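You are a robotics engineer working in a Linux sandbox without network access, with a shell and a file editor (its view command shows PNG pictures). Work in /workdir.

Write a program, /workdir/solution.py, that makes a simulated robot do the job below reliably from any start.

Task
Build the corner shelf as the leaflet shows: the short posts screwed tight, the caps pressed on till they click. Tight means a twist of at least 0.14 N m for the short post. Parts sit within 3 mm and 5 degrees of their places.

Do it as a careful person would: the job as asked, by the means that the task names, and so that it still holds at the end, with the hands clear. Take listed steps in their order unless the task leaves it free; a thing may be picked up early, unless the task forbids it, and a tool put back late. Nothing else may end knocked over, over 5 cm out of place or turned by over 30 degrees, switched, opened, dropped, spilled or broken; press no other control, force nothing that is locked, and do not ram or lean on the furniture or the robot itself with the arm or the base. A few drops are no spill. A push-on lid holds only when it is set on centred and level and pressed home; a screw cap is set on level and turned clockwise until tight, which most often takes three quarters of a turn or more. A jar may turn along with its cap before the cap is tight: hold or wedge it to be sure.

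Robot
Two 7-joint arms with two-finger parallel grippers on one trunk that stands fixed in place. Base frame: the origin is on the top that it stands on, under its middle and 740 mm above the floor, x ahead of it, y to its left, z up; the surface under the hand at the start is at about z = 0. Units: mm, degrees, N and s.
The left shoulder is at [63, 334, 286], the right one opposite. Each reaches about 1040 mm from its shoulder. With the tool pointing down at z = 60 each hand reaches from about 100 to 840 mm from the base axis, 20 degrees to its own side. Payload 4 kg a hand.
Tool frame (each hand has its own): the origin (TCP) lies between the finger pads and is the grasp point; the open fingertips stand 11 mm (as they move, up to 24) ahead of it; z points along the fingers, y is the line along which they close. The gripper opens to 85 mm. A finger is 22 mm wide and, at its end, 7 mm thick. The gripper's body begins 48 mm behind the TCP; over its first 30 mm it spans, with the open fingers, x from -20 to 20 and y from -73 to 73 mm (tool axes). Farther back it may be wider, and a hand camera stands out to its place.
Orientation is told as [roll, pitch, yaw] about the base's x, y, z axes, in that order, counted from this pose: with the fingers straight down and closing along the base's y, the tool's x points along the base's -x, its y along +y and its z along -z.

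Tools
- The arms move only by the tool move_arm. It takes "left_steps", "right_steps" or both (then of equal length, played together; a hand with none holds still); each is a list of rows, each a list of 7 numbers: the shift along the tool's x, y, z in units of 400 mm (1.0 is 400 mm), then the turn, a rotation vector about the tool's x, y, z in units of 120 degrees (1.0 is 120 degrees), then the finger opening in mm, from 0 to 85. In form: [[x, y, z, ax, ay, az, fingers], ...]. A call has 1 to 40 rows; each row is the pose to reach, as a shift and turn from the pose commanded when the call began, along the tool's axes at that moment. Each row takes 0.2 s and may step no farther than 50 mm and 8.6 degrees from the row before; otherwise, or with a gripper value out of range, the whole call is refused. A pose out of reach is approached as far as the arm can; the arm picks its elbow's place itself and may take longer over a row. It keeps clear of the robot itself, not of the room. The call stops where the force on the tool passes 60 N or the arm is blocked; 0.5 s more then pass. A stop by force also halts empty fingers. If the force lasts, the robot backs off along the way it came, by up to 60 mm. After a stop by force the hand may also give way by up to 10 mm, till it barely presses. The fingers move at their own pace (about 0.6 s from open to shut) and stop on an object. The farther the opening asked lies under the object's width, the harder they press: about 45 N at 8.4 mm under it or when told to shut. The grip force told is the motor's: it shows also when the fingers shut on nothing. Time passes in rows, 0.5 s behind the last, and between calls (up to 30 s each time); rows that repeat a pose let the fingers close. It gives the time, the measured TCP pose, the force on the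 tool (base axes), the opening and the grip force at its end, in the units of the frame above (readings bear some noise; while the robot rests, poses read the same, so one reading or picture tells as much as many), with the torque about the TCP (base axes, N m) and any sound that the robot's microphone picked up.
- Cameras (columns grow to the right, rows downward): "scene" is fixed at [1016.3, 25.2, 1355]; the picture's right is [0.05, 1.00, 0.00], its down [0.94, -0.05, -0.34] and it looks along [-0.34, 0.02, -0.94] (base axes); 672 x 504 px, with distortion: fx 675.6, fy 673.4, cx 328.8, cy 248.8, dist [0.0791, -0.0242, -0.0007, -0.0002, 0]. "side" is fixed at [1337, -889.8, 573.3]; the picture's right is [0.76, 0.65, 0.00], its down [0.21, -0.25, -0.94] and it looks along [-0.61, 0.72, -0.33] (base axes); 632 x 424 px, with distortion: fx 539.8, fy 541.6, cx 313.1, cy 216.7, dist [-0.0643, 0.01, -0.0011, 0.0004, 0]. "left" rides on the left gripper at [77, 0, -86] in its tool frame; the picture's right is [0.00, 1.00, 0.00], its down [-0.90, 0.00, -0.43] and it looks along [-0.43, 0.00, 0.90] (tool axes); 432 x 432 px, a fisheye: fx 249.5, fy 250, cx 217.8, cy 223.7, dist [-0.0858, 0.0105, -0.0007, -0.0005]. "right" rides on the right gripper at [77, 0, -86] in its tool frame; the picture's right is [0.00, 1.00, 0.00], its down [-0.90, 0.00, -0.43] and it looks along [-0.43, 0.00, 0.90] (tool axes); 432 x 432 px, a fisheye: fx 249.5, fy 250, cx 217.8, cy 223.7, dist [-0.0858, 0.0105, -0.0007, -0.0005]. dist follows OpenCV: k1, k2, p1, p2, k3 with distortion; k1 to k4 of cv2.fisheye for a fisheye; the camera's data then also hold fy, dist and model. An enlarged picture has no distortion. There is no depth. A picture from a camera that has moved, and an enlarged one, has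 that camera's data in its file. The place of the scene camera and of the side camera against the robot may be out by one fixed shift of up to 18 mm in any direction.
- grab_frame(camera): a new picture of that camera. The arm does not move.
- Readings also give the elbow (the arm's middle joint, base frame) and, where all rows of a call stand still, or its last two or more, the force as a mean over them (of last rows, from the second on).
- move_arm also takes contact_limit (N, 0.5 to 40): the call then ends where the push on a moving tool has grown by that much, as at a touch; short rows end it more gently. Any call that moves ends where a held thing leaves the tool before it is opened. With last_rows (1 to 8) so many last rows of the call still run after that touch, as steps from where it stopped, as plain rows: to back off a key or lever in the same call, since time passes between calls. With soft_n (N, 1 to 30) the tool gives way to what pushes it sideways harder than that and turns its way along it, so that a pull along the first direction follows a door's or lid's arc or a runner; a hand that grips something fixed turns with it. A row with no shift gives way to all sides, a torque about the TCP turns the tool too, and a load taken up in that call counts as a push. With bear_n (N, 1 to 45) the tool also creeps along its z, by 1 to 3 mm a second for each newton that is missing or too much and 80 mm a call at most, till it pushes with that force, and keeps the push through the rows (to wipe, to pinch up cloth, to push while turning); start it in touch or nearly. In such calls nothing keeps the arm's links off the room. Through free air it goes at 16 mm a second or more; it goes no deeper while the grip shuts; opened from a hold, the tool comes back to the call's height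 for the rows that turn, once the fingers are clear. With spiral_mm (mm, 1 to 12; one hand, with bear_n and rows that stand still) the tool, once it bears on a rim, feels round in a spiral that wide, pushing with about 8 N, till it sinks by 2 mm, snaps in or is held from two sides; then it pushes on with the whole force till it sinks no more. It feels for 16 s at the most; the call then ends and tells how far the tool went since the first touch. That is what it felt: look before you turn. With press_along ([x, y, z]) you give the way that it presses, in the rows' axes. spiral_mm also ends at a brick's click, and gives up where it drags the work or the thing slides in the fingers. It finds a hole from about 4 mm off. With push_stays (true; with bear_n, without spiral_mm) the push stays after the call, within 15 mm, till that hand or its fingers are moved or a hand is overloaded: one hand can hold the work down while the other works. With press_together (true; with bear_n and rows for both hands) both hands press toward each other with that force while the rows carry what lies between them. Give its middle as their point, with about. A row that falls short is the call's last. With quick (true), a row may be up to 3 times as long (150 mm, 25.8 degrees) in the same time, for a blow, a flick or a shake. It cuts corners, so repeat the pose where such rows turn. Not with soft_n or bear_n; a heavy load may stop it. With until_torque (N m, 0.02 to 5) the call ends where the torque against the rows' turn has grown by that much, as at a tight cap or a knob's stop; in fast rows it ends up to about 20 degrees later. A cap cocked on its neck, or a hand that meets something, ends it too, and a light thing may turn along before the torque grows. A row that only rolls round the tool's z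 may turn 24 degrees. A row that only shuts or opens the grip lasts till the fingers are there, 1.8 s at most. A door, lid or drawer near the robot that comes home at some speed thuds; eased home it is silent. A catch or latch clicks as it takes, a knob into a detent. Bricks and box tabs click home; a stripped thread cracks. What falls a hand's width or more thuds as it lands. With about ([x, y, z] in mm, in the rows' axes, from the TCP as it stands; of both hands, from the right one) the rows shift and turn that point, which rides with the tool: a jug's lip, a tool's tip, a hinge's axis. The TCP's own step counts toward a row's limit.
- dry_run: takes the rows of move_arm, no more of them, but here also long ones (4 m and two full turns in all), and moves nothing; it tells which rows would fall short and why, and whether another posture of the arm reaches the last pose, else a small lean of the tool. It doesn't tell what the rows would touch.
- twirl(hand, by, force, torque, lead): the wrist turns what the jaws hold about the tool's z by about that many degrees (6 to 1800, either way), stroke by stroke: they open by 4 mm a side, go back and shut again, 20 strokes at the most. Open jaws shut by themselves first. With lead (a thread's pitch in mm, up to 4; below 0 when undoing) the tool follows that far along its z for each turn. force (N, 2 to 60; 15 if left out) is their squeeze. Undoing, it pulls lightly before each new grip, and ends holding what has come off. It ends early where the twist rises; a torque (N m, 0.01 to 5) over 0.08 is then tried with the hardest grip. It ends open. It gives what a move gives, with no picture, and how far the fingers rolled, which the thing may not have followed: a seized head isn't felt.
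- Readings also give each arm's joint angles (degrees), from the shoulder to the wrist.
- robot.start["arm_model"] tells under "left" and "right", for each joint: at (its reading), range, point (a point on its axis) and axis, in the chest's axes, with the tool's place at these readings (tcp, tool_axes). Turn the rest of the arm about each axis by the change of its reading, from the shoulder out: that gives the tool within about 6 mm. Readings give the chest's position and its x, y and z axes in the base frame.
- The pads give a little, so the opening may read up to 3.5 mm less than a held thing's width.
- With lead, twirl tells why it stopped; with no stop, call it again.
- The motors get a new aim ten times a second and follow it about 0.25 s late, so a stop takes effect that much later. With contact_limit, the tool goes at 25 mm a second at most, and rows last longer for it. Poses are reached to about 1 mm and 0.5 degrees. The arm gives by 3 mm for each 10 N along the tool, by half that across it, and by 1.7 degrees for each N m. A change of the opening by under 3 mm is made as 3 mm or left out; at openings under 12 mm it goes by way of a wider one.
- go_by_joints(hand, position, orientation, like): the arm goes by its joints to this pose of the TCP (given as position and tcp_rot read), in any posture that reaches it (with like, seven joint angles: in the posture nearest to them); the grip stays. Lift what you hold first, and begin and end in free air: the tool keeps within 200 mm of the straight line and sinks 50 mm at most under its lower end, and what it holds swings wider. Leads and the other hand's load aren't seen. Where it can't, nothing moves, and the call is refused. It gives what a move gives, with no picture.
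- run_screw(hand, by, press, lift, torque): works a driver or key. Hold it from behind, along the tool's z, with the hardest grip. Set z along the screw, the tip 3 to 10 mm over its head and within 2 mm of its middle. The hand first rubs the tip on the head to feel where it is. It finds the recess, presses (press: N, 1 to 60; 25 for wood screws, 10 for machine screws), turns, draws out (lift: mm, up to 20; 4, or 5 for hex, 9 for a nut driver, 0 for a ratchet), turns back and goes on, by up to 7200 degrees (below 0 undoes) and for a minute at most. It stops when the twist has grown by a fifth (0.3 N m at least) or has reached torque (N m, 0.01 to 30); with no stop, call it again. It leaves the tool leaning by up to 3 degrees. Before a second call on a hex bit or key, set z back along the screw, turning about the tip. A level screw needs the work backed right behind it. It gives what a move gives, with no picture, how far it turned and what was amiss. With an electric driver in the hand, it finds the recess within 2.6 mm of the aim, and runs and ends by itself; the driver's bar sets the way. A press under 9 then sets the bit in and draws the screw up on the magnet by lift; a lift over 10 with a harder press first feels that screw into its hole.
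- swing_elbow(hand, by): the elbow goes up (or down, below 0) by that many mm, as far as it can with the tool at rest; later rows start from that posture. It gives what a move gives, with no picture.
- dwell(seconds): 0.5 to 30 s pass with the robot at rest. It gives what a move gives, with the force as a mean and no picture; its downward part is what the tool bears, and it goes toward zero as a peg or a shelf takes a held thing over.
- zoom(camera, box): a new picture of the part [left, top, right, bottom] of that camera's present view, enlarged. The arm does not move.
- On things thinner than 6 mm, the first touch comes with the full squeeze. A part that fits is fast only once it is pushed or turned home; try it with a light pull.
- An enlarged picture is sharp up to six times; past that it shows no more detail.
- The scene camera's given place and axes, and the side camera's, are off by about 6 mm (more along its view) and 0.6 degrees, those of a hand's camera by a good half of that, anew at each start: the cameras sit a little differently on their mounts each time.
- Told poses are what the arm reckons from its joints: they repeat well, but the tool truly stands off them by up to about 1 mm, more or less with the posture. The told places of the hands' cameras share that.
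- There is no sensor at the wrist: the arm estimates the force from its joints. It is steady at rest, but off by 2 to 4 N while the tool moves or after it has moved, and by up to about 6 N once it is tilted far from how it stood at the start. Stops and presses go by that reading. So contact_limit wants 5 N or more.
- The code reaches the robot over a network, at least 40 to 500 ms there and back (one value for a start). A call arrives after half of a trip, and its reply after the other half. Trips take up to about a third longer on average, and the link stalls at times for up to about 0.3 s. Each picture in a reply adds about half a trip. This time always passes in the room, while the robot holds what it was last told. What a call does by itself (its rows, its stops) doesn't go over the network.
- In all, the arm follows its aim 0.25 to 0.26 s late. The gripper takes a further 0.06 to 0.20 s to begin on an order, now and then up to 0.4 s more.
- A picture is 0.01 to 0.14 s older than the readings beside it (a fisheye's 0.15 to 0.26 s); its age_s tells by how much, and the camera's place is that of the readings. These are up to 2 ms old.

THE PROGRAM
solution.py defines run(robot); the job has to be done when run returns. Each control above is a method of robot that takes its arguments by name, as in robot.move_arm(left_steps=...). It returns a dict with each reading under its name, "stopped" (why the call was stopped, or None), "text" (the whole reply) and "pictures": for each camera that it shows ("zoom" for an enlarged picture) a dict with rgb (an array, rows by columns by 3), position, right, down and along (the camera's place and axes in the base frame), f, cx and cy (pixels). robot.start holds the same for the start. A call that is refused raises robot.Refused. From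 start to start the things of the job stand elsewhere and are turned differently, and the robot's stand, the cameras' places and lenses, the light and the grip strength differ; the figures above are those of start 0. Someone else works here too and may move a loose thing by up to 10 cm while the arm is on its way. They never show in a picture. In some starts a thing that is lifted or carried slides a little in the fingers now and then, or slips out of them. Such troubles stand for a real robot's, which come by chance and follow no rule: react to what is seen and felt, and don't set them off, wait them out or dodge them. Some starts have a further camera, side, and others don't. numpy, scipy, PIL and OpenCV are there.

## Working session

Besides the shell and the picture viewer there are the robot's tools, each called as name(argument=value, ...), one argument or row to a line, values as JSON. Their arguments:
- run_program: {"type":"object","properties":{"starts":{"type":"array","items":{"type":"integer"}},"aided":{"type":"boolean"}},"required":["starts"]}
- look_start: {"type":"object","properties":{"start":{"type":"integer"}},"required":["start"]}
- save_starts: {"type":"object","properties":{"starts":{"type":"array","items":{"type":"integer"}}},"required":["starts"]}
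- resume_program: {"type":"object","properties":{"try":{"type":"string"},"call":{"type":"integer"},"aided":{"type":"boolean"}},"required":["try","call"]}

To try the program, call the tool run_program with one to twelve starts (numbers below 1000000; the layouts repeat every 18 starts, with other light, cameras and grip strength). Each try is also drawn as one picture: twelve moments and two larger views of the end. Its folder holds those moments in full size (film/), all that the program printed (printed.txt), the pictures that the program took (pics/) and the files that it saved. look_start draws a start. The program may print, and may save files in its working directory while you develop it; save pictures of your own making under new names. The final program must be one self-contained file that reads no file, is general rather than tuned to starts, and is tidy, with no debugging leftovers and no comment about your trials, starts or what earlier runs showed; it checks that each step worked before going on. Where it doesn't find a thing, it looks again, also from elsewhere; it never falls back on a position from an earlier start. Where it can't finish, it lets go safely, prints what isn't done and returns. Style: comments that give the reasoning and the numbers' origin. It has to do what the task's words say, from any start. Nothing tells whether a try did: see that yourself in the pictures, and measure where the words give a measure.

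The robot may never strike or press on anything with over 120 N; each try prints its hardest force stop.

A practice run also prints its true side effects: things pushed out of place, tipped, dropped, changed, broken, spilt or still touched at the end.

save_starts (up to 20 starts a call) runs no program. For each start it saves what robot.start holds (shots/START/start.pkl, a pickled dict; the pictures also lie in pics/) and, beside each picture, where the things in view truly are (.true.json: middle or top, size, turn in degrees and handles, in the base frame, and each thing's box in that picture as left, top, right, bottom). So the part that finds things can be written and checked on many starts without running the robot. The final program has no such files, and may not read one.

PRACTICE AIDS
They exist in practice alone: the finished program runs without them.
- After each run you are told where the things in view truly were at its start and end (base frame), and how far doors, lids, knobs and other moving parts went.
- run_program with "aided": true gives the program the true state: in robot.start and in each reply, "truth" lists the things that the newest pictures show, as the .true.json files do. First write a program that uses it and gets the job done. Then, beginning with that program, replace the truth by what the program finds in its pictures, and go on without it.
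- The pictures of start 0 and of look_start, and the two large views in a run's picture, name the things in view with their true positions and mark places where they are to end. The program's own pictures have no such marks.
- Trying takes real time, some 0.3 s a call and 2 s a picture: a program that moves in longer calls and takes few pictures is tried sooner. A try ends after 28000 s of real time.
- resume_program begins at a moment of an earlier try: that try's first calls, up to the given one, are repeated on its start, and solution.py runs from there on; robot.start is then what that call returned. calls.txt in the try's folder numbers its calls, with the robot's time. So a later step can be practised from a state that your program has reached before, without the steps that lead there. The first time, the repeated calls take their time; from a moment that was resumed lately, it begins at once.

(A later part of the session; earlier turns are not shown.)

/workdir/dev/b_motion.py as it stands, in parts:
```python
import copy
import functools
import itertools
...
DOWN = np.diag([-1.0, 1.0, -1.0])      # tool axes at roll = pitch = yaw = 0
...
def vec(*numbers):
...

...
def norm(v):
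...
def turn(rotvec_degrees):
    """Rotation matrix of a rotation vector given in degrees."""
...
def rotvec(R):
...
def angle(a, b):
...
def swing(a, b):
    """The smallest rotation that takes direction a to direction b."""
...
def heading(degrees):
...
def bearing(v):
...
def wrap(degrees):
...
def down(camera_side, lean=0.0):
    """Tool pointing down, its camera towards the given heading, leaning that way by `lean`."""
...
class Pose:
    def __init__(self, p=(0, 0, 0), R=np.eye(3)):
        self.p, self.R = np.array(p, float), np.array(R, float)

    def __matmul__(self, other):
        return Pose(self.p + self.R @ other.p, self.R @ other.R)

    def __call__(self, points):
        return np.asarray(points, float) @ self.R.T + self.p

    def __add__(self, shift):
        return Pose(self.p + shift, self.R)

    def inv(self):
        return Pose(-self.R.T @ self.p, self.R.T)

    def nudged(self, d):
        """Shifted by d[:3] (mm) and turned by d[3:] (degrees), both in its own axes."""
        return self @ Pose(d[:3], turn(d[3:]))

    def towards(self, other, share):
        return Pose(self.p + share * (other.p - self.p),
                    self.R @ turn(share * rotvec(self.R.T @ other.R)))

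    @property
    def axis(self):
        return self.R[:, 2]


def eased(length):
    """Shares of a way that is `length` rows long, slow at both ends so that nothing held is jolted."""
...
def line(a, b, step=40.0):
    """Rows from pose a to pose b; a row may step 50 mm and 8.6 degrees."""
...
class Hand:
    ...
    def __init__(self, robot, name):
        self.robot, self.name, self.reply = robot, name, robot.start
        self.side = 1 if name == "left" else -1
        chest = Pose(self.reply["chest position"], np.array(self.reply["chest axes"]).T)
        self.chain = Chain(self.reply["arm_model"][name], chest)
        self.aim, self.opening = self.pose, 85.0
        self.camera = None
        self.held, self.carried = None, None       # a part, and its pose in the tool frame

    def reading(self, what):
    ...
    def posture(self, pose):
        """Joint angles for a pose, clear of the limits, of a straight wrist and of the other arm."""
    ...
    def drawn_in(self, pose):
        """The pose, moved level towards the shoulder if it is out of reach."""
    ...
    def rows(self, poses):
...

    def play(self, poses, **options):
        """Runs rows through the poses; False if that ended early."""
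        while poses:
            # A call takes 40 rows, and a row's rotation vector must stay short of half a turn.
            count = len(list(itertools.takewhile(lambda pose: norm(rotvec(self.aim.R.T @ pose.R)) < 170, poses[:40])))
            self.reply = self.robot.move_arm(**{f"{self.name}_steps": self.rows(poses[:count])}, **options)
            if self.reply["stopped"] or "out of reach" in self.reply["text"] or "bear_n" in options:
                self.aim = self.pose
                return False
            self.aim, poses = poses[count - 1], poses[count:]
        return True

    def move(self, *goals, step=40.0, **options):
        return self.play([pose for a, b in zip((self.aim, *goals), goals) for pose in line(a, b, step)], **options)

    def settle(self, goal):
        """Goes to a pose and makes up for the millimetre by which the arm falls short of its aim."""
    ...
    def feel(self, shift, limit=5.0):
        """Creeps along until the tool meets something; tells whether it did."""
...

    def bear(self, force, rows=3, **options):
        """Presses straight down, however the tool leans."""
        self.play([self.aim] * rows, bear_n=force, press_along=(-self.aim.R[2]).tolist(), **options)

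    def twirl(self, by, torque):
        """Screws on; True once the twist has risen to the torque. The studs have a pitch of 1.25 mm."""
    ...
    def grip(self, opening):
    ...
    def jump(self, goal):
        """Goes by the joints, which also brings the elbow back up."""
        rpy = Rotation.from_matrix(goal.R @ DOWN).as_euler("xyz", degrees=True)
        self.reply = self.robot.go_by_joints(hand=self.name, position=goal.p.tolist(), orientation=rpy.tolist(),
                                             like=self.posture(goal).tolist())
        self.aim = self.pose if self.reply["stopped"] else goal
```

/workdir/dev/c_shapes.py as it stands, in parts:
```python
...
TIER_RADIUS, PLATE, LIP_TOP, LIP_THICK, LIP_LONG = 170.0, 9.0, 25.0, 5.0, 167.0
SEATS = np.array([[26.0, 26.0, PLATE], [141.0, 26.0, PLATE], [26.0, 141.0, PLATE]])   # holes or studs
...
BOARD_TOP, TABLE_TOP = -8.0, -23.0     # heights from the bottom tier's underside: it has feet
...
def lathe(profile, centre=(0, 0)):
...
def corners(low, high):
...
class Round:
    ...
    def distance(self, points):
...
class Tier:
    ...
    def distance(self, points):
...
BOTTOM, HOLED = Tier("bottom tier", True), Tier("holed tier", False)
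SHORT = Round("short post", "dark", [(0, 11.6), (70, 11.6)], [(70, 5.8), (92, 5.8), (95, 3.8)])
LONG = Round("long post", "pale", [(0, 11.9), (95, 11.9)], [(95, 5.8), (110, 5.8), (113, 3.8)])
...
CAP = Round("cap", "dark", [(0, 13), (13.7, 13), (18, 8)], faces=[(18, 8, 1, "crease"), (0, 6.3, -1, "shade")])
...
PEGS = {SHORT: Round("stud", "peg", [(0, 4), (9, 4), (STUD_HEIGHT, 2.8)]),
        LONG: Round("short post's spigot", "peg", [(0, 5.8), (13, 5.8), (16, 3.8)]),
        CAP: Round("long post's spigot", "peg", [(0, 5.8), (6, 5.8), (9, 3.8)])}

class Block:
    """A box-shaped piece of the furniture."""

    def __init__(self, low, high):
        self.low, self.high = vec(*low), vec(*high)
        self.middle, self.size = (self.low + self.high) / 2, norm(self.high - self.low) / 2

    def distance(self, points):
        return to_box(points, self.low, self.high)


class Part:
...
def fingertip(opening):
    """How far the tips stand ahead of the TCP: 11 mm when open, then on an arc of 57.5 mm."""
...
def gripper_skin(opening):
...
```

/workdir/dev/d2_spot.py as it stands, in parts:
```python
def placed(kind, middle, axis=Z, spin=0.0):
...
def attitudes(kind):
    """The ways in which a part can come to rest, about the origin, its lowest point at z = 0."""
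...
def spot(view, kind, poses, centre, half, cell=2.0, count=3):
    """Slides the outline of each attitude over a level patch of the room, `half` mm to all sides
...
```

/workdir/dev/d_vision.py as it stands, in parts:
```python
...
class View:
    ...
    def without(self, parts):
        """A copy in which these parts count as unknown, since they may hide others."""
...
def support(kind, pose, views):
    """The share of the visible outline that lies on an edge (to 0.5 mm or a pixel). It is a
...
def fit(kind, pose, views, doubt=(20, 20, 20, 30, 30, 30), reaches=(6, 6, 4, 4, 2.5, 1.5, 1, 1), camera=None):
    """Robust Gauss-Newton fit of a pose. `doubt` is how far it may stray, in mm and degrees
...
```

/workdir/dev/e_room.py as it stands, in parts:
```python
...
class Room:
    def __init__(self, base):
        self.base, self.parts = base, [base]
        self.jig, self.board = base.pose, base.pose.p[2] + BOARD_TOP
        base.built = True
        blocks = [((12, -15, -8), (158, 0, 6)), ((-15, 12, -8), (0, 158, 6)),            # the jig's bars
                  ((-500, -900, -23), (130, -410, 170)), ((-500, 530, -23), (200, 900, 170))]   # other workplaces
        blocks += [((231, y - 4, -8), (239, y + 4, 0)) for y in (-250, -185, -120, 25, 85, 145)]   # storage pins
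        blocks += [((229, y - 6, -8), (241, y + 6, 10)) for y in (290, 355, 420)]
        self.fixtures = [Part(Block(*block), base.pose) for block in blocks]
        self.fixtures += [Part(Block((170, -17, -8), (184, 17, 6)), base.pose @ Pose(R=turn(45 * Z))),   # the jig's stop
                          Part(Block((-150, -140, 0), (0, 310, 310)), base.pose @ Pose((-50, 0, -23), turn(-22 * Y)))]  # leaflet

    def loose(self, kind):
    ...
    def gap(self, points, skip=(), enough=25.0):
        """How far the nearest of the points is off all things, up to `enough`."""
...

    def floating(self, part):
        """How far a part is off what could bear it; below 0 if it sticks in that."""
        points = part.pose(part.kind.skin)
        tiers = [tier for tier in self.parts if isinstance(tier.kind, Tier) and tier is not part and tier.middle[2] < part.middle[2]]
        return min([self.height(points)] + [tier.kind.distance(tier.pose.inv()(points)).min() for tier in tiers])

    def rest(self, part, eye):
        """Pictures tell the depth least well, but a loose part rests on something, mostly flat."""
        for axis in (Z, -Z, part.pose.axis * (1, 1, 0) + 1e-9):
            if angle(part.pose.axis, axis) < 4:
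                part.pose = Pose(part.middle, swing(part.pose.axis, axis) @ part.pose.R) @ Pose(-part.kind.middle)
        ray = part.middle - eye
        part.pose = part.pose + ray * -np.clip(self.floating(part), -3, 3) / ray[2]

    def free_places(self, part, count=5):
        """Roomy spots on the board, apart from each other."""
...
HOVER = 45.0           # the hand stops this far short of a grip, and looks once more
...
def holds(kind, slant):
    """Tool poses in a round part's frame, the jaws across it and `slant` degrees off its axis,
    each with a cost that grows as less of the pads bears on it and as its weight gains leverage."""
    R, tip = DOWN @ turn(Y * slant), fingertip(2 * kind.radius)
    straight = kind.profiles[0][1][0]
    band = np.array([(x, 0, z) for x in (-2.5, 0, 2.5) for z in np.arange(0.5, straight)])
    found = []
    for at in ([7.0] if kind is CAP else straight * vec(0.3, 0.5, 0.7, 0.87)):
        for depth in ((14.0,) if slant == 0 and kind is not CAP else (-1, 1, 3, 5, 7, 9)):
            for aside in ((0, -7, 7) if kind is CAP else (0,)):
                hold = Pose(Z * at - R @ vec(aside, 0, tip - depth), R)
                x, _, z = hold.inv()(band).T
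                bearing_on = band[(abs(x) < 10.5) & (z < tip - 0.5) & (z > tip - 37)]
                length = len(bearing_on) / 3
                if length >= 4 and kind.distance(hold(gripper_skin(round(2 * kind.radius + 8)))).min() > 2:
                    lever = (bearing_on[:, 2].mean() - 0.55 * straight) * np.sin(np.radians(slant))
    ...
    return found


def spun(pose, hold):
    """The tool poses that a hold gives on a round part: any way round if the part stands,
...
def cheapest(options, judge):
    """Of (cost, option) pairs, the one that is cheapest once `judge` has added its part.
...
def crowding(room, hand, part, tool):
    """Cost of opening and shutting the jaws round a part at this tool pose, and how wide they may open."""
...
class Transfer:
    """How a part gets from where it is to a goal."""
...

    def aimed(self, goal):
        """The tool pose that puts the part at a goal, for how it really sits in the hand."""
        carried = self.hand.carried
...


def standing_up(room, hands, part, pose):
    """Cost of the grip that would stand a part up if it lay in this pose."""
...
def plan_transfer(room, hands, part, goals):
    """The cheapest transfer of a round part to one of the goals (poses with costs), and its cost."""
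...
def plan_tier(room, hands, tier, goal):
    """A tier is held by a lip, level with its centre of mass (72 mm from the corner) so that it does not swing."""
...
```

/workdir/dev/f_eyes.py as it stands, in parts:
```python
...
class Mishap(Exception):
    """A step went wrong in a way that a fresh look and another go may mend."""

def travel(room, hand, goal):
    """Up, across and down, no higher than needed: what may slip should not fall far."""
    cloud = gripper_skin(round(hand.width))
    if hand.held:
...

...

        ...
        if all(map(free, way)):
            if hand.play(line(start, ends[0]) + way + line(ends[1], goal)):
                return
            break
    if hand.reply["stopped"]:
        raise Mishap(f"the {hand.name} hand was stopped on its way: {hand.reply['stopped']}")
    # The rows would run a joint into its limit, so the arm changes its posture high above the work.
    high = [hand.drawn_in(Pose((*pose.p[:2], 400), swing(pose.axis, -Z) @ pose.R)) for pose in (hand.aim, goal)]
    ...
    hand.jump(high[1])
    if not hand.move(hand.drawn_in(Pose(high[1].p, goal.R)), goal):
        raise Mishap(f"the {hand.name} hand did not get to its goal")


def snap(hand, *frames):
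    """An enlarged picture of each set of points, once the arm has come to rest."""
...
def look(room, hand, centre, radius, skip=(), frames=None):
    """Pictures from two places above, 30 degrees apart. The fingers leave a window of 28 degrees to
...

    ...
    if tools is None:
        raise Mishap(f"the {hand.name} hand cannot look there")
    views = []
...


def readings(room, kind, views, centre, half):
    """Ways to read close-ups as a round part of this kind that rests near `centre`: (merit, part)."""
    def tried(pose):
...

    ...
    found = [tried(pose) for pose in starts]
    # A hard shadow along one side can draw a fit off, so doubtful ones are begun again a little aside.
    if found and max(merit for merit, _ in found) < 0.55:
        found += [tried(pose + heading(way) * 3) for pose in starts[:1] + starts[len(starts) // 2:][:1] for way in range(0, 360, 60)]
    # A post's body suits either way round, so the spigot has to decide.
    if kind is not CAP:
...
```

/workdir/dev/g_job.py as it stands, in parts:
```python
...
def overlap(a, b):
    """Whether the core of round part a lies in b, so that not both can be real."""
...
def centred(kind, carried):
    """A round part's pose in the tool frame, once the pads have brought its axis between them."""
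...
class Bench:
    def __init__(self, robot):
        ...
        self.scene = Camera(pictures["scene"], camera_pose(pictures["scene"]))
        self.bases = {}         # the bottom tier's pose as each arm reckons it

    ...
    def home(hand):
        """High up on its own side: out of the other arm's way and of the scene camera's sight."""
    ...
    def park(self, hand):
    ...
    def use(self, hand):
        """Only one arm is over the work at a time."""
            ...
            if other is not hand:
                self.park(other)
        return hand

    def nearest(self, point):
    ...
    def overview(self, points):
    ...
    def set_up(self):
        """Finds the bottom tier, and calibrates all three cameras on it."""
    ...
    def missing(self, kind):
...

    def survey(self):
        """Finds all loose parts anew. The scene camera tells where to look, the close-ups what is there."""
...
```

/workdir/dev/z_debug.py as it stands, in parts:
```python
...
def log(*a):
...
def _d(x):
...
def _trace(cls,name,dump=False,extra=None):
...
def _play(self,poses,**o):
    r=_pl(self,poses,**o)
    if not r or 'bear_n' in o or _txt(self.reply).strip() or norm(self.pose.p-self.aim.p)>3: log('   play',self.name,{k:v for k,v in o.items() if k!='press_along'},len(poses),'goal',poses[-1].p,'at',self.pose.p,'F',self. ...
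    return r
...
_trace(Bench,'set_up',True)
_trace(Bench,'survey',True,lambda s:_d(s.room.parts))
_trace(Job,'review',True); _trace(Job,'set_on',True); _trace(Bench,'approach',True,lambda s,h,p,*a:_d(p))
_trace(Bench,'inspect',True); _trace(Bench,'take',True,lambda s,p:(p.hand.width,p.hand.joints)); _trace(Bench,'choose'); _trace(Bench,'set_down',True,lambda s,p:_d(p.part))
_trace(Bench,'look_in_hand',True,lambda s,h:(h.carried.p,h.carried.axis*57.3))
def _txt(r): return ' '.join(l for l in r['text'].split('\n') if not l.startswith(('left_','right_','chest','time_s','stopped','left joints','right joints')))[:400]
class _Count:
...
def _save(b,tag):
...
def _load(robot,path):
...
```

```bash
cd /workdir && python3 - <<'E'
p='dev/b_motion.py'; s=open(p).read()
a=s.index('    def play(self'); b=s.index('    def move(self')
s=s[:a]+'''    def play(self, poses, **options):
        """Runs rows through the poses; False if that ended early or elsewhere."""
        while poses:
            # A call takes 40 rows, and a row's rotation vector must stay short of half a turn.
            count = len(list(itertools.takewhile(lambda pose: norm(rotvec(self.aim.R.T @ pose.R)) < 170, poses[:40])))
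            self.reply = self.robot.move_arm(**{f"{self.name}_steps": self.rows(poses[:count])}, **options)
            self.sounds += str(self.reply.get("heard", ""))
            self.aim, poses = poses[count - 1], poses[count:]
            # Poses are reached to about 1 mm. More means that the robot's own aim has moved: by a stop or a press.
            miss = self.aim.inv() @ self.pose
            if self.reply["stopped"] or norm(miss.p) > 3.5 or norm(rotvec(miss.R)) > 2.5:
                self.aim = self.pose
                return False
        return True

'''+s[b:]
s=s.replace('''        self.held, self.carried = None, None       # a part, and its pose in the tool frame
''','''        self.plan, self.carried = None, None       # what it is carrying where, and that part's pose in the tool frame
        self.sounds = ""
''')
s=s.replace('''    @property
    def joints(self):''','''    @property
    def held(self):
        return self.plan and self.plan.part

    @property
    def joints(self):''')
s=s.replace('''    def bear(self, force, rows=3, **options):
        """Presses straight down, however the tool leans."""
        self.play([self.aim] * rows, bear_n=force, press_along=(-self.aim.R[2]).tolist(), **options)
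''','''    def bear(self, force, **options):
        """Presses straight down for a second, however the tool leans."""
        self.play([self.aim] * 5, bear_n=force, press_along=(-self.aim.R[2]).tolist(), **options)

    def withdraw(self, shift):
        """Backs off. A press leaves the aim up to 35 mm deeper than the tool, so this may take two goes."""
        goal = self.pose + shift
        if not self.move(goal, step=15):
            self.move(goal, step=15)
''')
s=s.replace('''        rpy = Rotation.from_matrix(goal.R @ DOWN).as_euler("xyz", degrees=True)
        self.reply = self.robot.go_by_joints(hand=self.name, position=goal.p.tolist(), orientation=rpy.tolist(),
                                             like=self.posture(goal).tolist())
''','''        rpy, posture = Rotation.from_matrix(goal.R @ DOWN).as_euler("xyz", degrees=True), self.posture(goal)
        like = {} if posture is None else {"like": posture.tolist()}
        self.reply = self.robot.go_by_joints(hand=self.name, position=goal.p.tolist(), orientation=rpy.tolist(), **like)
''')
open(p,'w').write(s)

p='dev/c_shapes.py'; s=open(p).read()
s=s.replace('''

class Block:''','''# How high each comes to rest on its peg before it is screwed or pressed home.
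PROUD = {SHORT: 5.5, LONG: 0.5, CAP: 2.5}


class Block:''')
open(p,'w').write(s)

p='dev/e_room.py'; s=open(p).read()
s=s.replace('''        self.fixtures = [Part(''','''        blocks += [((x, y, -8), (x + 11, y + 77, 17)) for x in (39, 108) for y in (-222, 287)]   # the holed tiers' rests
        self.fixtures = [Part(''')
a=s.index('    def floating(self'); b=s.index('    def rest(self')
s=s[:a]+'''    def floor(self, point):
        """The place under a point at which a part would lie: on a tier, or else on the board."""
        tops = [tier.middle[2] for tier in self.parts if isinstance(tier.kind, Tier) and tier.middle[2] < point[2]
                and tier.kind.distance(tier.pose.inv()([(*point[:2], tier.middle[2] - 4)]))[0] < 0]
        return vec(*point[:2], max(tops, default=self.board))

    def floating(self, part):
        """How far a part is off what could bear it; below 0 if it sticks in that."""
        def below(thing):
            if isinstance(thing.kind, Block):
                return thing.pose(thing.kind.high)[2] < part.middle[2]
            return thing is not part and (thing.built or isinstance(thing.kind, Tier)) and thing.middle[2] < part.middle[2]

        points = part.pose(part.kind.skin)
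        return min(self.height(points), self.gap(points, [thing for thing in self.parts + self.fixtures if not below(thing)], 60))

    def way_out(self, part, cloud=None):
        """The least level shift after which a part (or a cloud of points) can be lifted: it may lie under a tier's edge."""
        cloud = part.pose(part.kind.skin) if cloud is None else cloud
        least = min(self.gap(cloud, [part]), 2.5) - 1
        for length, way in [(0, 0), *itertools.product(range(10, 100, 10), range(0, 360, 30))]:
            path = [heading(way) * length + Z * up for up in range(5, 45, 6)] + [heading(way) * along for along in range(length, 0, -8)]
            if all(self.gap(cloud + shift, [part], 5) > least for shift in path):
                return heading(way) * (length and length + 5)
        return None

'''+s[b:]
s=s.replace("for aside in ((0, -7, 7) if kind is CAP else (0,)):","for aside in ((0, -8, 8) if kind is CAP else (0,)):")
s=s.replace('''    def aimed(self, goal):''','''    def undone(self):
        """The transfer that puts the part back."""
        return Transfer(self.hand, self.part, self.hold, (self.place, self.place_opening), (self.pick, self.pick_opening))

    def aimed(self, goal):''')
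open(p,'w').write(s)

p='dev/f_eyes.py'; s=open(p).read()
s=s.replace('''            if hand.play(line(start, ends[0]) + way + line(ends[1], goal)):
                return
            break
    if hand.reply["stopped"]:
        raise Mishap(f"the {hand.name} hand was stopped on its way: {hand.reply['stopped']}")
''','''            if hand.play(line(start, ends[0]) + way + line(ends[1], goal)):
                return
            if hand.reply["stopped"]:
                raise Mishap(f"the {hand.name} hand was stopped on its way: {hand.reply['stopped']}")
            break
''')
s=s.replace('''    if not hand.move(hand.drawn_in(Pose(high[1].p, goal.R)), goal):''','''    if hand.reply["stopped"] or not hand.move(hand.drawn_in(Pose(high[1].p, goal.R)), goal):''')
s=s.replace('''    # A hard shadow along one side can draw a fit off, so doubtful ones are begun again a little aside.
    if found and max(merit for merit, _ in found) < 0.55:
        found += [tried(pose + heading(way) * 3) for pose in starts[:1] + starts[len(starts) // 2:][:1] for way in range(0, 360, 60)]
''','''    # A hard shadow along one side can draw a fit off, and one end may lie on something: doubtful ones are begun again.
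    if found and max(merit for merit, _ in found) < 0.55:
        for pose in starts[:1] + starts[len(starts) // 2:][:1]:
            found += [tried(pose + heading(way) * 3) for way in range(0, 360, 60)]
            found += [tried(placed(kind, pose(kind.middle) + Z * 8, turn(np.cross(Z, pose.axis) * lean) @ pose.axis)) for lean in (-14, 14)]
''')
s+='''

def tier_reading(room, views, centre, heights):
    """The best way to read two wide pictures as a loose tier near `centre`, however it leans: (merit, part)."""
    found = [(0.0, None)]
    for view, height in itertools.product(views, heights):
        for _, pose in spot(view, HOLED, attitudes(HOLED), vec(*centre[:2], height), 70, 3, 2):
            pose = fit(HOLED, pose, views, (30, 30, 30, 20, 20, 10), (16, 12, 8, 6, 4, 3, 2, 1.5, 1, 1))
            if all(norm(pose.p - other.pose.p) > 12 for other in room.parts if isinstance(other.kind, Tier)):
                found.append((support(HOLED, pose, views), Part(HOLED, pose)))
    return max(found, key=lambda entry: entry[0])
'''
open(p,'w').write(s)

p='dev/g_job.py'; s=open(p).read()
s=s[:s.index("    def survey(self):")]
s+='''    def tiles(self):
        """The board and the table round it, in four enlarged pictures of the scene camera."""
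        for hand in self.hands:
            self.park(hand)
        middles = self.room.jig([(165, y, BOARD_TOP) for y in (-305, -55, 195, 445)])
        return [(middle, self.overview(middle + corners((-260, -190, 0), (260, 190, 0)))) for middle in middles]

    def survey_tiers(self):
        """Finds the loose tiers anew. One that the scene camera misses may have come down on the shelf."""
        room, tiles = self.room, self.tiles()
        before, built = room.loose(HOLED), [part for part in room.parts if part.built]
        room.parts = [part for part in room.parts if part not in before]
        hints = [(score, Part(HOLED, fit(HOLED, pose, [view], (10, 10, 3, 1, 1, 5)))) for middle, view in tiles
                 for score, pose in spot(view.without(built), HOLED, attitudes(HOLED), middle + vec(-60, 0, 25), 150, 4, 2)]
        hints.sort(key=lambda hint: -hint[0])

        def fresh(part):
            return self.missing(HOLED) and all(norm((part.middle - other.middle)[:2]) > 80 for other in room.loose(HOLED))

        for score, part in hints:
            if score > 0.6 and fresh(part):
                room.parts.append(part)
        if self.missing(HOLED):
            top = max(part.pose(part.kind.skin)[:, 2].max() for part in built)
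            self.inspect_tier(vec(*room.base.middle[:2], top), top - vec(0, 25, 50, 80))
        for _, part in hints[:5]:
            if fresh(part):
                self.inspect_tier(part.middle, room.board + vec(0, 25, 50, 80))

    def inspect_tier(self, centre, heights):
        room = self.room
        views = look(room, self.nearest(centre), centre, 145, room.parts)
        merit, part = tier_reading(room, views, centre, heights)
        if merit > 0.45:
            room.parts.append(part)
            return part
        return None

    def survey(self, wanted):
        """Finds the loose round parts anew. The scene camera tells where to look, the close-ups what is there."""
        room, hints = self.room, []
        before = [part for kind in PEGS for part in room.loose(kind)]
        tiles = self.tiles()
        room.parts = [part for part in room.parts if part not in before]
        for middle, view in tiles:
            view = view.without(room.parts)
            for kind, x in itertools.product(PEGS, (-125, 125)):
                hints += [(score, Part(kind, pose)) for score, pose in spot(view, kind, attitudes(kind), middle + X * x, 126, 2, 5)]
        hints.sort(key=lambda hint: -hint[0])
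        likely = [hint for score, hint in hints if score > 0.45]
        room.parts += [part for part in before if any(hint.kind is part.kind and norm((hint.middle - part.middle)[:2]) < 12 for hint in likely)]
        looked = []

        def follow(point, half=45.0):
            if all(norm(point - place) > 0.6 * half for place in looked):
                looked.append(point)
                with contextlib.suppress(OutOfSight):
                    self.inspect(room.floor(point), half)

        def unexplained(hint):
            return self.missing(hint.kind) and not any(overlap(hint, part) for part in room.parts)

        # Upright long posts are in the hands' way, so they count as there until they have been looked at.
        tall = [hint for hint in likely if hint.kind is LONG and hint.tilt < 10 and unexplained(hint)][:self.missing(LONG)]
        room.parts += tall
        for hint in tall + likely:
            if hint in room.parts or unexplained(hint):
                follow(vec(*hint.middle[:2], room.board))
        # What is still missing may have fallen onto a tier, or lie where the scene camera cannot make it out.
        tiers = room.loose(HOLED) + [max((part for part in room.parts if part.built and isinstance(part.kind, Tier)), key=lambda tier: tier.middle[2])]
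        further = [(tier.middle + Z, 75) for tier in tiers[::-1]]
        further += [(vec(*hint.middle[:2], room.board), 45) for _, hint in hints if hint.kind is wanted and unexplained(hint)][:5]
        grid = room.jig([(x, y, BOARD_TOP) for x in (-10, 115, 240) for y in range(-340, 560, 125)])
        further += [(point, 66) for point in sorted(grid, key=lambda point: norm(point - room.base.middle))]
        for point, half in further:
            if wanted in PEGS and self.missing(wanted):
                follow(point, half)

    def inspect(self, centre, half):
        """Renews what is known of the loose round parts whose middles lie within `half` of a place."""
        room = self.room

        def there(part):
            off = part.middle - centre
            return part.kind in PEGS and not part.built and np.abs(off[:2]).max() < half and -25 < off[2] < 75

        views = look(room, self.nearest(centre), centre, half + 40, [part for part in room.parts if there(part)])
        room.parts = [part for part in room.parts if not there(part)]
        covers = [part for part in room.parts if part.middle[2] > centre[2] + 8 and (part.built or part.kind is HOLED)]
        views = [view.without(covers) for view in views]
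        found = [entry for kind in PEGS for entry in readings(room, kind, views, centre, half + 6)]
        for merit, part in sorted(found, key=lambda entry: -entry[0]):
            if merit > 0.42 and self.missing(part.kind) and not any(overlap(part, other) for other in room.parts):
                room.rest(part, views[0].pose.p / 2 + views[1].pose.p / 2)
                room.parts.append(part)
        return [part for part in room.parts if there(part)]

    def approach(self, hand, part, tool, opening):
        """Brings the open jaws round a part, after a last look from close by:
        it may have been moved while the arm was on its way."""
        room, kind, before = self.room, part.kind, part.pose
        self.use(hand).grip(opening)
        travel(room, hand, tool + tool.axis * -HOVER)
        covers = [other for other in room.loose(HOLED) if other.middle[2] > part.middle[2] + 10]
        views = [view.without(covers) for view in snap(hand, *frames(part))]
        part.pose = fit(kind, before, views, (1.5, 1.5, 1.5, 1, 1, 1), (3, 2, 1.5, 1, 1))
        if support(kind, part.pose, views) < 0.3:
            raise Mishap(f"a {kind.name} is no longer where it was")
        if kind in PEGS and not part.built:
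            room.rest(part, views[0].pose.p)
        tool = part.pose @ before.inv() @ tool
        hand.settle(tool + tool.axis * -22)
        hand.move(hand.aim + tool.axis * 22, step=5, contact_limit=10)
        if norm(hand.pose.p - tool.p) > 3:
            raise Mishap(f"the fingers met something on their way to a {kind.name}")

    def take(self, plan):
        """Grips a part as planned and lifts it."""
        room, hand, part = self.room, plan.hand, plan.part
        self.approach(hand, part, plan.pick, plan.pick_opening)
        hand.grip(0)
        hand.plan, hand.carried = plan, hand.pose.inv() @ part.pose
        self.check_grip(hand)
        if part.kind in PEGS:
            hand.carried = centred(part.kind, hand.carried)
            shift = room.way_out(part, np.vstack([part.pose(part.kind.skin), hand.pose(gripper_skin(round(hand.width)))]))
            if shift is not None and shift.any():
                hand.move(hand.aim + shift, step=5, contact_limit=15)
        plan.pick = hand.aim
        if not hand.move(hand.aim + Z * 40, step=15):
            raise Mishap(f"a {part.kind.name} did not come up")
        self.check_grip(hand)

    def check_grip(self, hand):
        """The opening reads up to 3.5 mm under the width of what is held."""
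        if not -4 < hand.width - hand.held.kind.width < 2.5:
            raise Mishap(f"a {hand.held.kind.name} is not in the {hand.name} hand as it should be")

    def look_in_hand(self, hand):
        """Measures how the held part sits now: it can slide and turn between the pads, but no more."""
        kind, carried, doubt = hand.held.kind, hand.carried, (4, 4, 4, 4, 4, 1)
        if kind in PEGS:
            # Turned so that its own y is the tool's, which makes the doubts easy to state.
            carried, doubt = carried @ Pose(R=turn(Z * (bearing(carried.R[1]) - 90))), (4, 0.5, 4, 0.5, 4, 0.1)
        pads = Pose(Z * (fingertip(kind.width) - 8))
        near = [(0, 0, 0), (-7, 0, 0), (7, 0, 0), (0, 7, 0), (0, -5, 0), (0, 0, -8), (0, 0, 8)]
        for margin, slides in ((12, near), (30, itertools.product((-10, 0, 10), (0, 10), range(-36, 37, 12)))):
            views = snap(hand, *frames(Part(kind, hand.pose @ carried), margin))
            self.check_grip(hand)
            starts = [views[0].carrier @ pads.nudged(vec(x, 0, z, 0, lean, 0)) @ pads.inv() @ carried for x, z, lean in slides]
            poses = [fit(kind, start, views, doubt, (5, 4, 3, 2, 1.5, 1, 1)) for start in starts]
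            merits = [support(kind, pose, views) for pose in poses]
            hand.seen = max(merits), merits[0]
            if max(merits) > 0.42:
                hand.carried = views[0].carrier.inv() @ poses[int(np.argmax(merits))]
                return
        raise Mishap(f"a {kind.name} is not to be seen in the {hand.name} hand")

    def let_go(self, hand):
        plan, hand.plan = hand.plan, None
        plan.part.pose = hand.pose @ hand.carried
        hand.grip(plan.place_opening)
        hand.withdraw(hand.aim.axis * -HOVER)

    def set_down(self, plan):
        """Sets the held part down, feeling for what it comes to rest on."""
        hand = plan.hand
        hand.plan = plan
        travel(self.room, hand, plan.place + Z * 30)
        clear = 8
        try:
            self.look_in_hand(hand)
        except Mishap:
            clear = 30
        hand.move(plan.aimed(plan.goal) + Z * clear, step=10)
        hand.feel(Z * -(clear + 4))
        self.let_go(hand)

    def fetch(self, kind, goal):
        """Gets a round part of this kind into a hand, held so that it can go to its goal, and gives the plan."""
        room = self.room
        if not room.loose(kind):
            raise Mishap(f"no {kind.name} is to be seen")
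        # One that has fallen onto a tier comes first, as it would be in the way there.
        part = min(room.loose(kind), key=lambda part: self.choose(part, goal)[0] - 20 * (room.floor(part.middle)[2] > room.board))
        for _ in range(4):
            near = [found for found in self.inspect(room.floor(part.middle), 25) if found.kind is kind]
            if not near:
                raise Mishap(f"a {kind.name} is no longer where it was")
            part = min(near, key=lambda found: norm(found.middle - part.middle))
            _, plan, final = self.choose(part, goal)
            if plan is None:
                raise Mishap(f"there is no room to grip a {kind.name}")
            self.take(plan)
            if final:
                return plan
            self.set_down(plan)
        raise Mishap(f"a {kind.name} does not stay as it is set down")

    def choose(self, part, goal):
        """The next move for a part: to its goal if it can be turned upright on the way, else upright
        onto the board, else flat onto the board so that it can be stood up from there."""
        room, kind = self.room, part.kind

        def upright():
            return [(0.1 * rank, placed(kind, spot + kind.middle)) for rank, spot in enumerate(room.free_places(part))]

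        def flat():
            poses = [placed(kind, spot + Z * kind.radius, heading(way)) for spot in room.free_places(part) for way in range(90, 271, 45)]
            costs = [(standing_up(room, self.hands, part, pose), pose) for pose in poses]
            return [(cost, pose) for cost, pose in costs if cost < np.inf and norm(pose.p - part.pose.p) > 15]

        best, shift = (np.inf, None, False), room.way_out(part)
        for handicap, goals in ((0, lambda: [(0, goal)]), (6, upright), (7, flat)):
            if best[0] > handicap + 1:
                cost, plan = plan_transfer(room, self.hands, part, goals())
                if cost + handicap < best[0]:
                    best = cost + handicap, plan, handicap == 0
        return (best[0] + (10 if shift is None else norm(shift) / 10), *best[1:])


def frames(part, margin=9.0):
    """What to enlarge in order to measure a part: a round one as a whole, a tier by its three corners."""
    if isinstance(part.kind, Tier):
        return [part.pose(lathe([(0, 29 + margin), (LIP_TOP, 29 + margin)], seat)) for seat in SEATS]
    points = part.pose(part.kind.skin)
    return [np.vstack([points + step for step in margin * np.vstack([np.eye(3), -np.eye(3)])])]
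'''
open(p,'w').write(s)
p='dev/f_eyes.py'; s=open(p).read()
s=s.replace('''

def travel(''','''

class OutOfSight(Mishap):
    """The hand cannot get its camera over a place."""


def travel(''').replace('raise Mishap(f"the {hand.name} hand cannot look there")','raise OutOfSight(f"the {hand.name} hand cannot look there")')
open(p,'w').write(s)
p='dev/b_motion.py'; s=open(p).read()
s=s.replace("import copy\n","import contextlib\nimport copy\n")
open(p,'w').write(s)
E
cat > dev/h_build.py <<'E'


# ---------------------------------------------------------------------------------------------
# The leaflet's steps.
# ---------------------------------------------------------------------------------------------

def apart(a, b):
    """How far two poses of a tier differ at its seats."""
    return float(np.linalg.norm(a(SEATS) - b(SEATS), axis=1).max())


class Place:
    """Where a part belongs: on a seat of a tier, or (a tier) over three posts."""

    def __init__(self, kind, on, seat=None):
        self.kind, self.on, self.seat = kind, on, seat
        self.part, self.fast = None, False

    @property
    def done(self):
        return self.part and (self.fast or self.kind not in (SHORT, CAP))

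    @property
    def pose(self):
        if self.seat is not None:
            return self.on.part.pose @ Pose(self.seat)
        # The tier goes where its holes best match the tips of the posts.
        tips = np.array([post.part.pose(Z * post.kind.height) for post in self.on])
        have, want = ((points - points.mean(axis=0)) @ (1, 1j, 0) for points in (SEATS, tips))
        R = turn(Z * np.angle(np.vdot(have, want), deg=True))
        shoulder = self.on[0].pose.p[2] + self.on[0].kind.body + 0.5
        return Pose((*(tips.mean(axis=0) - R @ SEATS.mean(axis=0))[:2], shoulder), R)

    def fill(self, part):
        self.part, part.built = part, True


class Job(Bench):
    def __init__(self, robot):
        super().__init__(robot)
        tier = Place(BOTTOM, None)
        self.places = [tier]
        for kind in (SHORT, LONG, CAP):
            self.places += [Place(kind, tier, seat) for seat in SEATS]
            if kind is not CAP:
                tier = Place(HOLED, self.places[-3:])
                self.places.append(tier)

    @property
    def to_do(self):
        return [place for place in self.places if not place.done]

    def strike(self, place):
        if place.part:
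            self.room.parts.remove(place.part)
        place.part, place.fast = None, False

    def review(self, hand):
        """Measures the top tier and what stands on it, and strikes from the record what is not in its place."""
        room = self.room
        top = [place for place in self.places if isinstance(place.kind, Tier) and place.part][-1]
        above = [place for place in self.places if place.on is top]
        tier, height = top.part, PLATE + above[0].kind.height
        posts = [part for part in room.parts if part.built and part.kind in PEGS and part.middle[2] > tier.pose.p[2] - 60]
        views = look(room, self.use(hand), tier.middle + Z * height / 3, 125, room.parts,
                     [tier.pose(lathe([(0, 40), (height, 18)], seat)) for seat in SEATS])
        bare = [view.without(posts) for view in views]
        pose = fit(tier.kind, tier.pose, bare, (3, 3, 2, 1, 1, 2), (6, 4, 3, 2, 1.5, 1, 1))
        self.notes = [(support(tier.kind, pose, bare), (tier.pose.inv() @ pose).p, rotvec(tier.pose.R.T @ pose.R))]
        level = Pose((*pose.p[:2], tier.pose.p[2]), turn(Z * bearing(pose.R[:, 0])))
        if support(tier.kind, pose, bare) < 0.4 or apart(pose, level) > 3:
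            if top.kind is HOLED:
                for place in [top] + above:
                    self.strike(place)
            raise Mishap(f"the {top.kind.name} does not lie as it should")
        tier.pose = level
        for k, place in enumerate(above):
            pose = fit(place.kind, place.pose, views[k::3], (1, 1, 4, 2, 2, 1), (6, 4, 3, 2, 1.5, 1, 1))
            high = pose.p[2] - place.pose.p[2]
            self.notes.append((support(place.kind, pose, views[k::3]), pose.p - place.pose.p, angle(pose.axis, Z)))
            if support(place.kind, pose, views[k::3]) < 0.3 or high > PROUD[place.kind] + 3:
                self.strike(place)
                continue
            if not place.part:
                place.fill(Part(place.kind, pose))
                room.parts.append(place.part)
            place.part.pose, place.fast = pose, place.fast and high < 3

    def set_on(self, place):
        """Sets a round part on its peg, and lets it go there."""
        kind = place.kind
        plan = self.fetch(kind, place.pose + Z * PROUD[kind])
        hand, peg = plan.hand, Part(PEGS[kind], place.pose)
        clear = peg.kind.height - PROUD[kind]
        # From this height the camera sees the peg past the part, in the arm's posture for setting it on.
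        travel(self.room, hand, plan.place + Z * (clear + 40))
        views = snap(hand, *frames(peg))
        self.look_in_hand(hand)
        views = [view.without([Part(kind, hand.pose @ hand.carried)]) for view in views]
        seen = fit(peg.kind, peg.pose, views, (2, 2, 0.05, 0.1, 0.1, 0.1), (4, 3, 2, 1.5, 1, 1))
        log("peg", seen.p - peg.pose.p, support(peg.kind, seen, views))
        tool = plan.aimed(Pose((seen if support(peg.kind, seen, views) > 0.4 else peg.pose).p + Z * PROUD[kind]))
        hand.settle(tool + Z * (clear + 5))
        hand.sounds = ""
        hand.feel(Z * -(clear + 10))
        log("foot", hand.pose.p - tool.p)
        if hand.pose.p[2] - tool.p[2] > 2.8:
            hand.bear(8, spiral_mm=4)
            log("foot", hand.pose.p - tool.p)
        if hand.pose.p[2] - tool.p[2] > 2.8 and "snap" not in hand.sounds:
            raise Mishap(f"a {kind.name} does not go onto its {peg.kind.name}")
        self.let_go(hand)
        place.fill(plan.part)
        place.part.pose = Pose(place.part.pose.p)
        place.fast = kind is CAP and "snap" in hand.sounds

    def from_above(self, part, hold):
        """The hand and the tool pose for working along the axis of a part that stands in its place."""
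        options = [(0.5 * (hand is not self.busy) + abs(wrap(bearing(tool.R[:, 0]) - bearing(hand.aim.R[:, 0]))) / 400, (hand, tool))
                   for hand in self.hands for _, tool in spun(Pose(part.pose.p), hold)]
        found = cheapest(options, lambda option: (crowding(self.room, option[0], part, option[1])[0], option))[1]
        if found is None:
            raise Mishap(f"there is no room to get at a {part.kind.name}")
        return found

    def tighten(self, place):
        """Four turns bring a post home. The twist asked is well over the 0.14 N m, as it is only estimated;
        the pads slip at about 0.4 N m, which the thread bears."""
        hand, tool = self.from_above(place.part, holds(SHORT, 0)[-1][1])
        self.approach(hand, place.part, tool, SHORT.width + 14)
        # A rise may be no more than the tier catching in its jig, so it has to come twice in a row.
        place.fast = any(hand.twirl(1800, 0.2) and hand.twirl(45, 0.22) for _ in range(5))
        hand.grip(SHORT.width + 16)
        hand.withdraw(Z * 65)

    def press_home(self, place):
        """Presses on a cap's flat top with the shut fingers, no harder than it takes to click."""
        hand, tool = self.from_above(place.part, Pose(Z * (CAP.height + fingertip(0)), DOWN))
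        self.use(hand).grip(0)
        travel(self.room, hand, tool + Z * 25)
        hand.settle(tool + Z * 6)
        hand.sounds = ""
        if hand.feel(Z * -12):
            for force in (12, 20, 28, 36, 45):
                if "snap" not in hand.sounds:
                    hand.bear(force)
            # If even the hardest press is silent, the cap has clicked before; the review tells if it is down.
            place.fast = True
        log("press", hand.sounds, hand.pose.p - tool.p)
        hand.withdraw(Z * 45)

    def square_up(self):
        """Screwing moves the bottom tier within the play of its jig; this slides it back to the middle."""
        room, base = self.room, self.room.base
        plan = plan_tier(room, self.hands, base, room.jig)[1]
        if plan and apart(base.pose, room.jig) > 2:
            self.approach(plan.hand, base, plan.pick, plan.pick_opening)
            plan.hand.grip(0)
            goal = room.jig @ base.pose.inv() @ plan.hand.pose
            plan.hand.move(Pose((*goal.p[:2], plan.hand.aim.p[2]), swing(goal.axis, plan.hand.aim.axis) @ goal.R), step=1.5, contact_limit=10)
            plan.hand.grip(plan.pick_opening)
            plan.hand.withdraw(Z * HOVER)
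            base.pose = room.jig

    def take_tier(self, tier, goal):
        room = self.room
        room.parts.remove(tier)
        tier = self.inspect_tier(tier.middle, tier.pose.p[2] + vec(0, -20))
        if tier is None:
            raise Mishap("a holed tier is no longer where it was")
        plan = plan_tier(room, self.hands, tier, goal)[1]
        if plan is None:
            raise Mishap("there is no room to grip a holed tier")
        self.take(plan)
        return plan

    def lay_tier(self, place):
        room = self.room
        if not room.loose(HOLED):
            raise Mishap("no holed tier is to be seen")
        if place.on[0].kind is SHORT:
            self.square_up()
        tier = min(room.loose(HOLED), key=lambda tier: plan_tier(room, self.hands, tier, place.pose)[0])
        self.review(self.nearest(tier.middle))
        if self.to_do[0] is not place:
            raise Mishap("a post is not in its place")
        plan = self.take_tier(tier, place.pose)
        hand, clear = plan.hand, place.on[0].kind.height - place.on[0].kind.body
        for _ in range(3):
            travel(room, hand, plan.aimed(place.pose) + Z * (clear + 25))
            self.look_in_hand(hand)
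            hand.settle(plan.aimed(place.pose) + Z * (clear + 5))
            hand.feel(Z * -(clear + 9))
            # A tier that catches on a spigot tips in the fingers, with too little force to be felt.
            self.look_in_hand(hand)
            log("tier off", apart(hand.pose @ hand.carried, place.pose))
            if apart(hand.pose @ hand.carried, place.pose) < 4.5:
                break
            hand.withdraw(Z * (clear + 25))
        else:
            raise Mishap("a holed tier does not go over the spigots")
        self.let_go(hand)
        place.fill(plan.part)
        place.part.pose = place.pose

    def work_on(self, place):
        if place.kind is HOLED:
            self.lay_tier(place)
        elif not place.part:
            self.set_on(place)
        if not place.done:
            (self.tighten if place.kind is SHORT else self.press_home)(place)
        self.review(self.busy)
        if not place.done:
            raise Mishap(f"a {place.kind.name} is not home")

    def free_hands(self):
        """Puts back what is still held, and takes both hands out of the work."""
        for hand in sorted(self.hands, key=lambda hand: hand is not self.busy):
            hand.rest()
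            if hand.held and hand.width > hand.held.kind.width / 2:
                hand.withdraw(Z * 30)
                self.set_down(hand.plan.undone())
            hand.plan = None
            if hand.pose.p[2] < 380:
                hand.grip(max(hand.width, 8) + 4 * (hand.reading("grasp_force") > 5))
                hand.withdraw(hand.pose.axis * -HOVER)
                hand.move(hand.drawn_in(Pose((*hand.aim.p[:2], 380), hand.aim.R)))
            self.park(hand)

    def take_stock(self):
        """Looks at everything anew."""
        if self.room is None:
            self.set_up()
            self.places[0].fill(self.room.base)
            self.survey_tiers()
        else:
            self.survey_tiers()
            self.clear_shelf()
            self.review(self.busy)
        if self.to_do:
            self.survey(self.to_do[0].kind)

    def clear_shelf(self):
        """A tier that has come down on the shelf is in its place, or else goes back onto its rests."""
        room, place = self.room, next((place for place in self.to_do if place.kind is HOLED), None)
        for tier in room.loose(HOLED):
            if room.base.kind.distance(room.base.pose.inv()(tier.pose(HOLED.skin)) * (1, 1, 0)).min() > 2:
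                continue
            if place is self.to_do[0] and apart(tier.pose, place.pose) < 4:
                place.fill(tier)
                tier.pose = place.pose
                continue
            rests = [room.jig @ Pose((0, y, 17)) for y in (-255, 255)]
            self.set_down(self.take_tier(tier, max(rests, key=lambda rest: room.gap(rest(HOLED.skin), [tier] + room.fixtures, 60))))


def run(robot):
    job, trouble = Job(robot), None
    # Each mishap leads to a fresh look at everything; the limit only keeps the robot from trying for ever.
    for _ in range(14):
        try:
            if trouble:
                job.free_hands()
            job.take_stock()
            while job.to_do:
                job.work_on(job.to_do[0])
            break
        except Exception as error:
            trouble = error
            log("TROUBLE", repr(error), _tb.format_exc()[-900:] if not isinstance(error, Mishap) else "")
    with contextlib.suppress(Mishap, robot.Refused):
        job.free_hands()
    if job.to_do:
        print(f"Not done: {', '.join(place.kind.name for place in job.to_do)}. Last trouble: {trouble}")
E
python3 - <<'E'
p='/workdir/dev/g_job.py'; s=open(p).read()
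s=s.replace('''        self.bases = {} ''','''        self.busy = self.hands[0]
        self.bases = {} ''').replace('''                self.park(other)
        return hand''','''                self.park(other)
        self.busy = hand
        return hand''')
open(p,'w').write(s)
p='/workdir/dev/z_debug.py'; s=open(p).read()
s=s.replace("_trace(Job,'review',True);","_trace(Job,'review',True,lambda s,h:_d(s.notes)); _trace(Job,'square_up',True); _trace(Job,'clear_shelf'); _trace(Bench,'inspect_tier',True); _trace(Bench,'survey_tiers',True,lambda s:_d(s.room.loose(HOLED)));")
s=s.replace("lambda s:_d(s.room.parts))","lambda s,w:_d([p for p in s.room.parts if not p.built]))")
s=s.replace("lambda s,h:(h.carried.p,h.carried.axis*57.3))","lambda s,h:_d((h.seen,h.carried.p,h.carried.axis*57.3)))")
s=s.replace("if not r or 'bear_n' in o or _txt(self.reply).strip() or norm(self.pose.p-self.aim.p)>3: log(","if (not r and o.get('contact_limit')!=5) or 'bear_n' in o or _txt(self.reply).strip(): log(")
s=s.replace("a[","a[") 
s+='''
RESUME=None
_run=run; _wo=Job.work_on
def _wo2(self,place):
    _save(self,'c%d'%self.robot.n); log('=== WORK',self.places.index(place),place.kind.name); _wo(self,place)
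Job.work_on=_wo2
_fh=Job.free_hands
def _fh2(self):
    if self.room: _save(self,'f%d'%self.robot.n)
    _fh(self)
Job.free_hands=_fh2
def run(robot):
    global Job
    if RESUME:
        b=_load(robot,RESUME); J=Job; Job=lambda r:b
        _ts=J.take_stock; first=[1]
        def ts(self):
            if first:
                first.clear()
                if 'state_f' in RESUME: raise Mishap('resumed')
            else: _ts(self)
        J.take_stock=ts
        _run(b.robot)
    else: _run(_Count(robot))
    log('END')
'''
open(p,'w').write(s)
E
cat > res.sh <<'E'
#!/bin/bash
# res.sh RUN TAG : build to resume from that state ; res.sh alone builds a fresh run
cd /workdir
if [ -n "$1" ]; then d=$(ls -d /workdir/runs/$1*); sed -i "s#^RESUME=.*#RESUME='$d/state_$2.pkl'#" dev/z_debug.py; grep "STATE $2 " $d/log.txt; else sed -i "s#^RESUME=.*#RESUME=None#" dev/z_debug.py; fi
./build.sh g_job.py h_build.py z_debug.py
E
./res.sh; cat > /tmp/t.py <<'E'
exec(open('/workdir/dev/offs.py').read())
b=_load(None,'/workdir/runs/016_start1/state_p9.pkl')
b.room.fixtures=Room(Part(BOTTOM,b.room.jig)).fixtures
for h in b.hands: h.plan=None; h.__dict__.pop('held')
for c in b.room.loose(CAP): b.choose(c,b.places[9].pose+Z*2.5)
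b=_load(None,'/workdir/runs/016_start1/state_p4.pkl'); c,p=plan_tier(b.room,b.hands,b.room.base,b.room.jig); print(c,_d(p))
for t in b.room.loose(HOLED): print(plan_tier(b.room,b.hands,t,b.places[4].pose)[0])
E
python3 /tmp/t.py
```

```text
 1188/  16 choose [C[674.  -55.    9.7] t0 b-31, P[392.4   6.4 217.4] lean180 cam0] => [4.80, right P[675.2 -55.3  34. ] lean15 cam-16 -> P[393.1   7.3 250.7] lean15 cam45 open 40/31, True]   (16s)
 1188/  45 choose [C[479.7 201.   24.3] t0 b-156, P[392.4   6.4 217.4] lean180 cam0] => [4.80, left P[478.6 200.3  48.5] lean15 cam32 -> P[393.1   7.3 250.7] lean15 cam-135 open 40/31, True]   (29s)
 1188/  73 choose [C[ 491.1 -123.    24.1] t0 b-25, P[392.4   6.4 217.4] lean180 cam0] => [4.86, right P[ 491.1 -121.8   48.4] lean15 cam90 -> P[393.1   7.3 250.7] lean15 cam45 open 40/31, True]   (29s)
1.3810440097590697 left P[438.2 -16.5  58.4] lean0 cam1 -> P[437.5 -17.4  58.9] lean0 cam0 open 19/19
0.016685606288302735
0.05442487999114287
```

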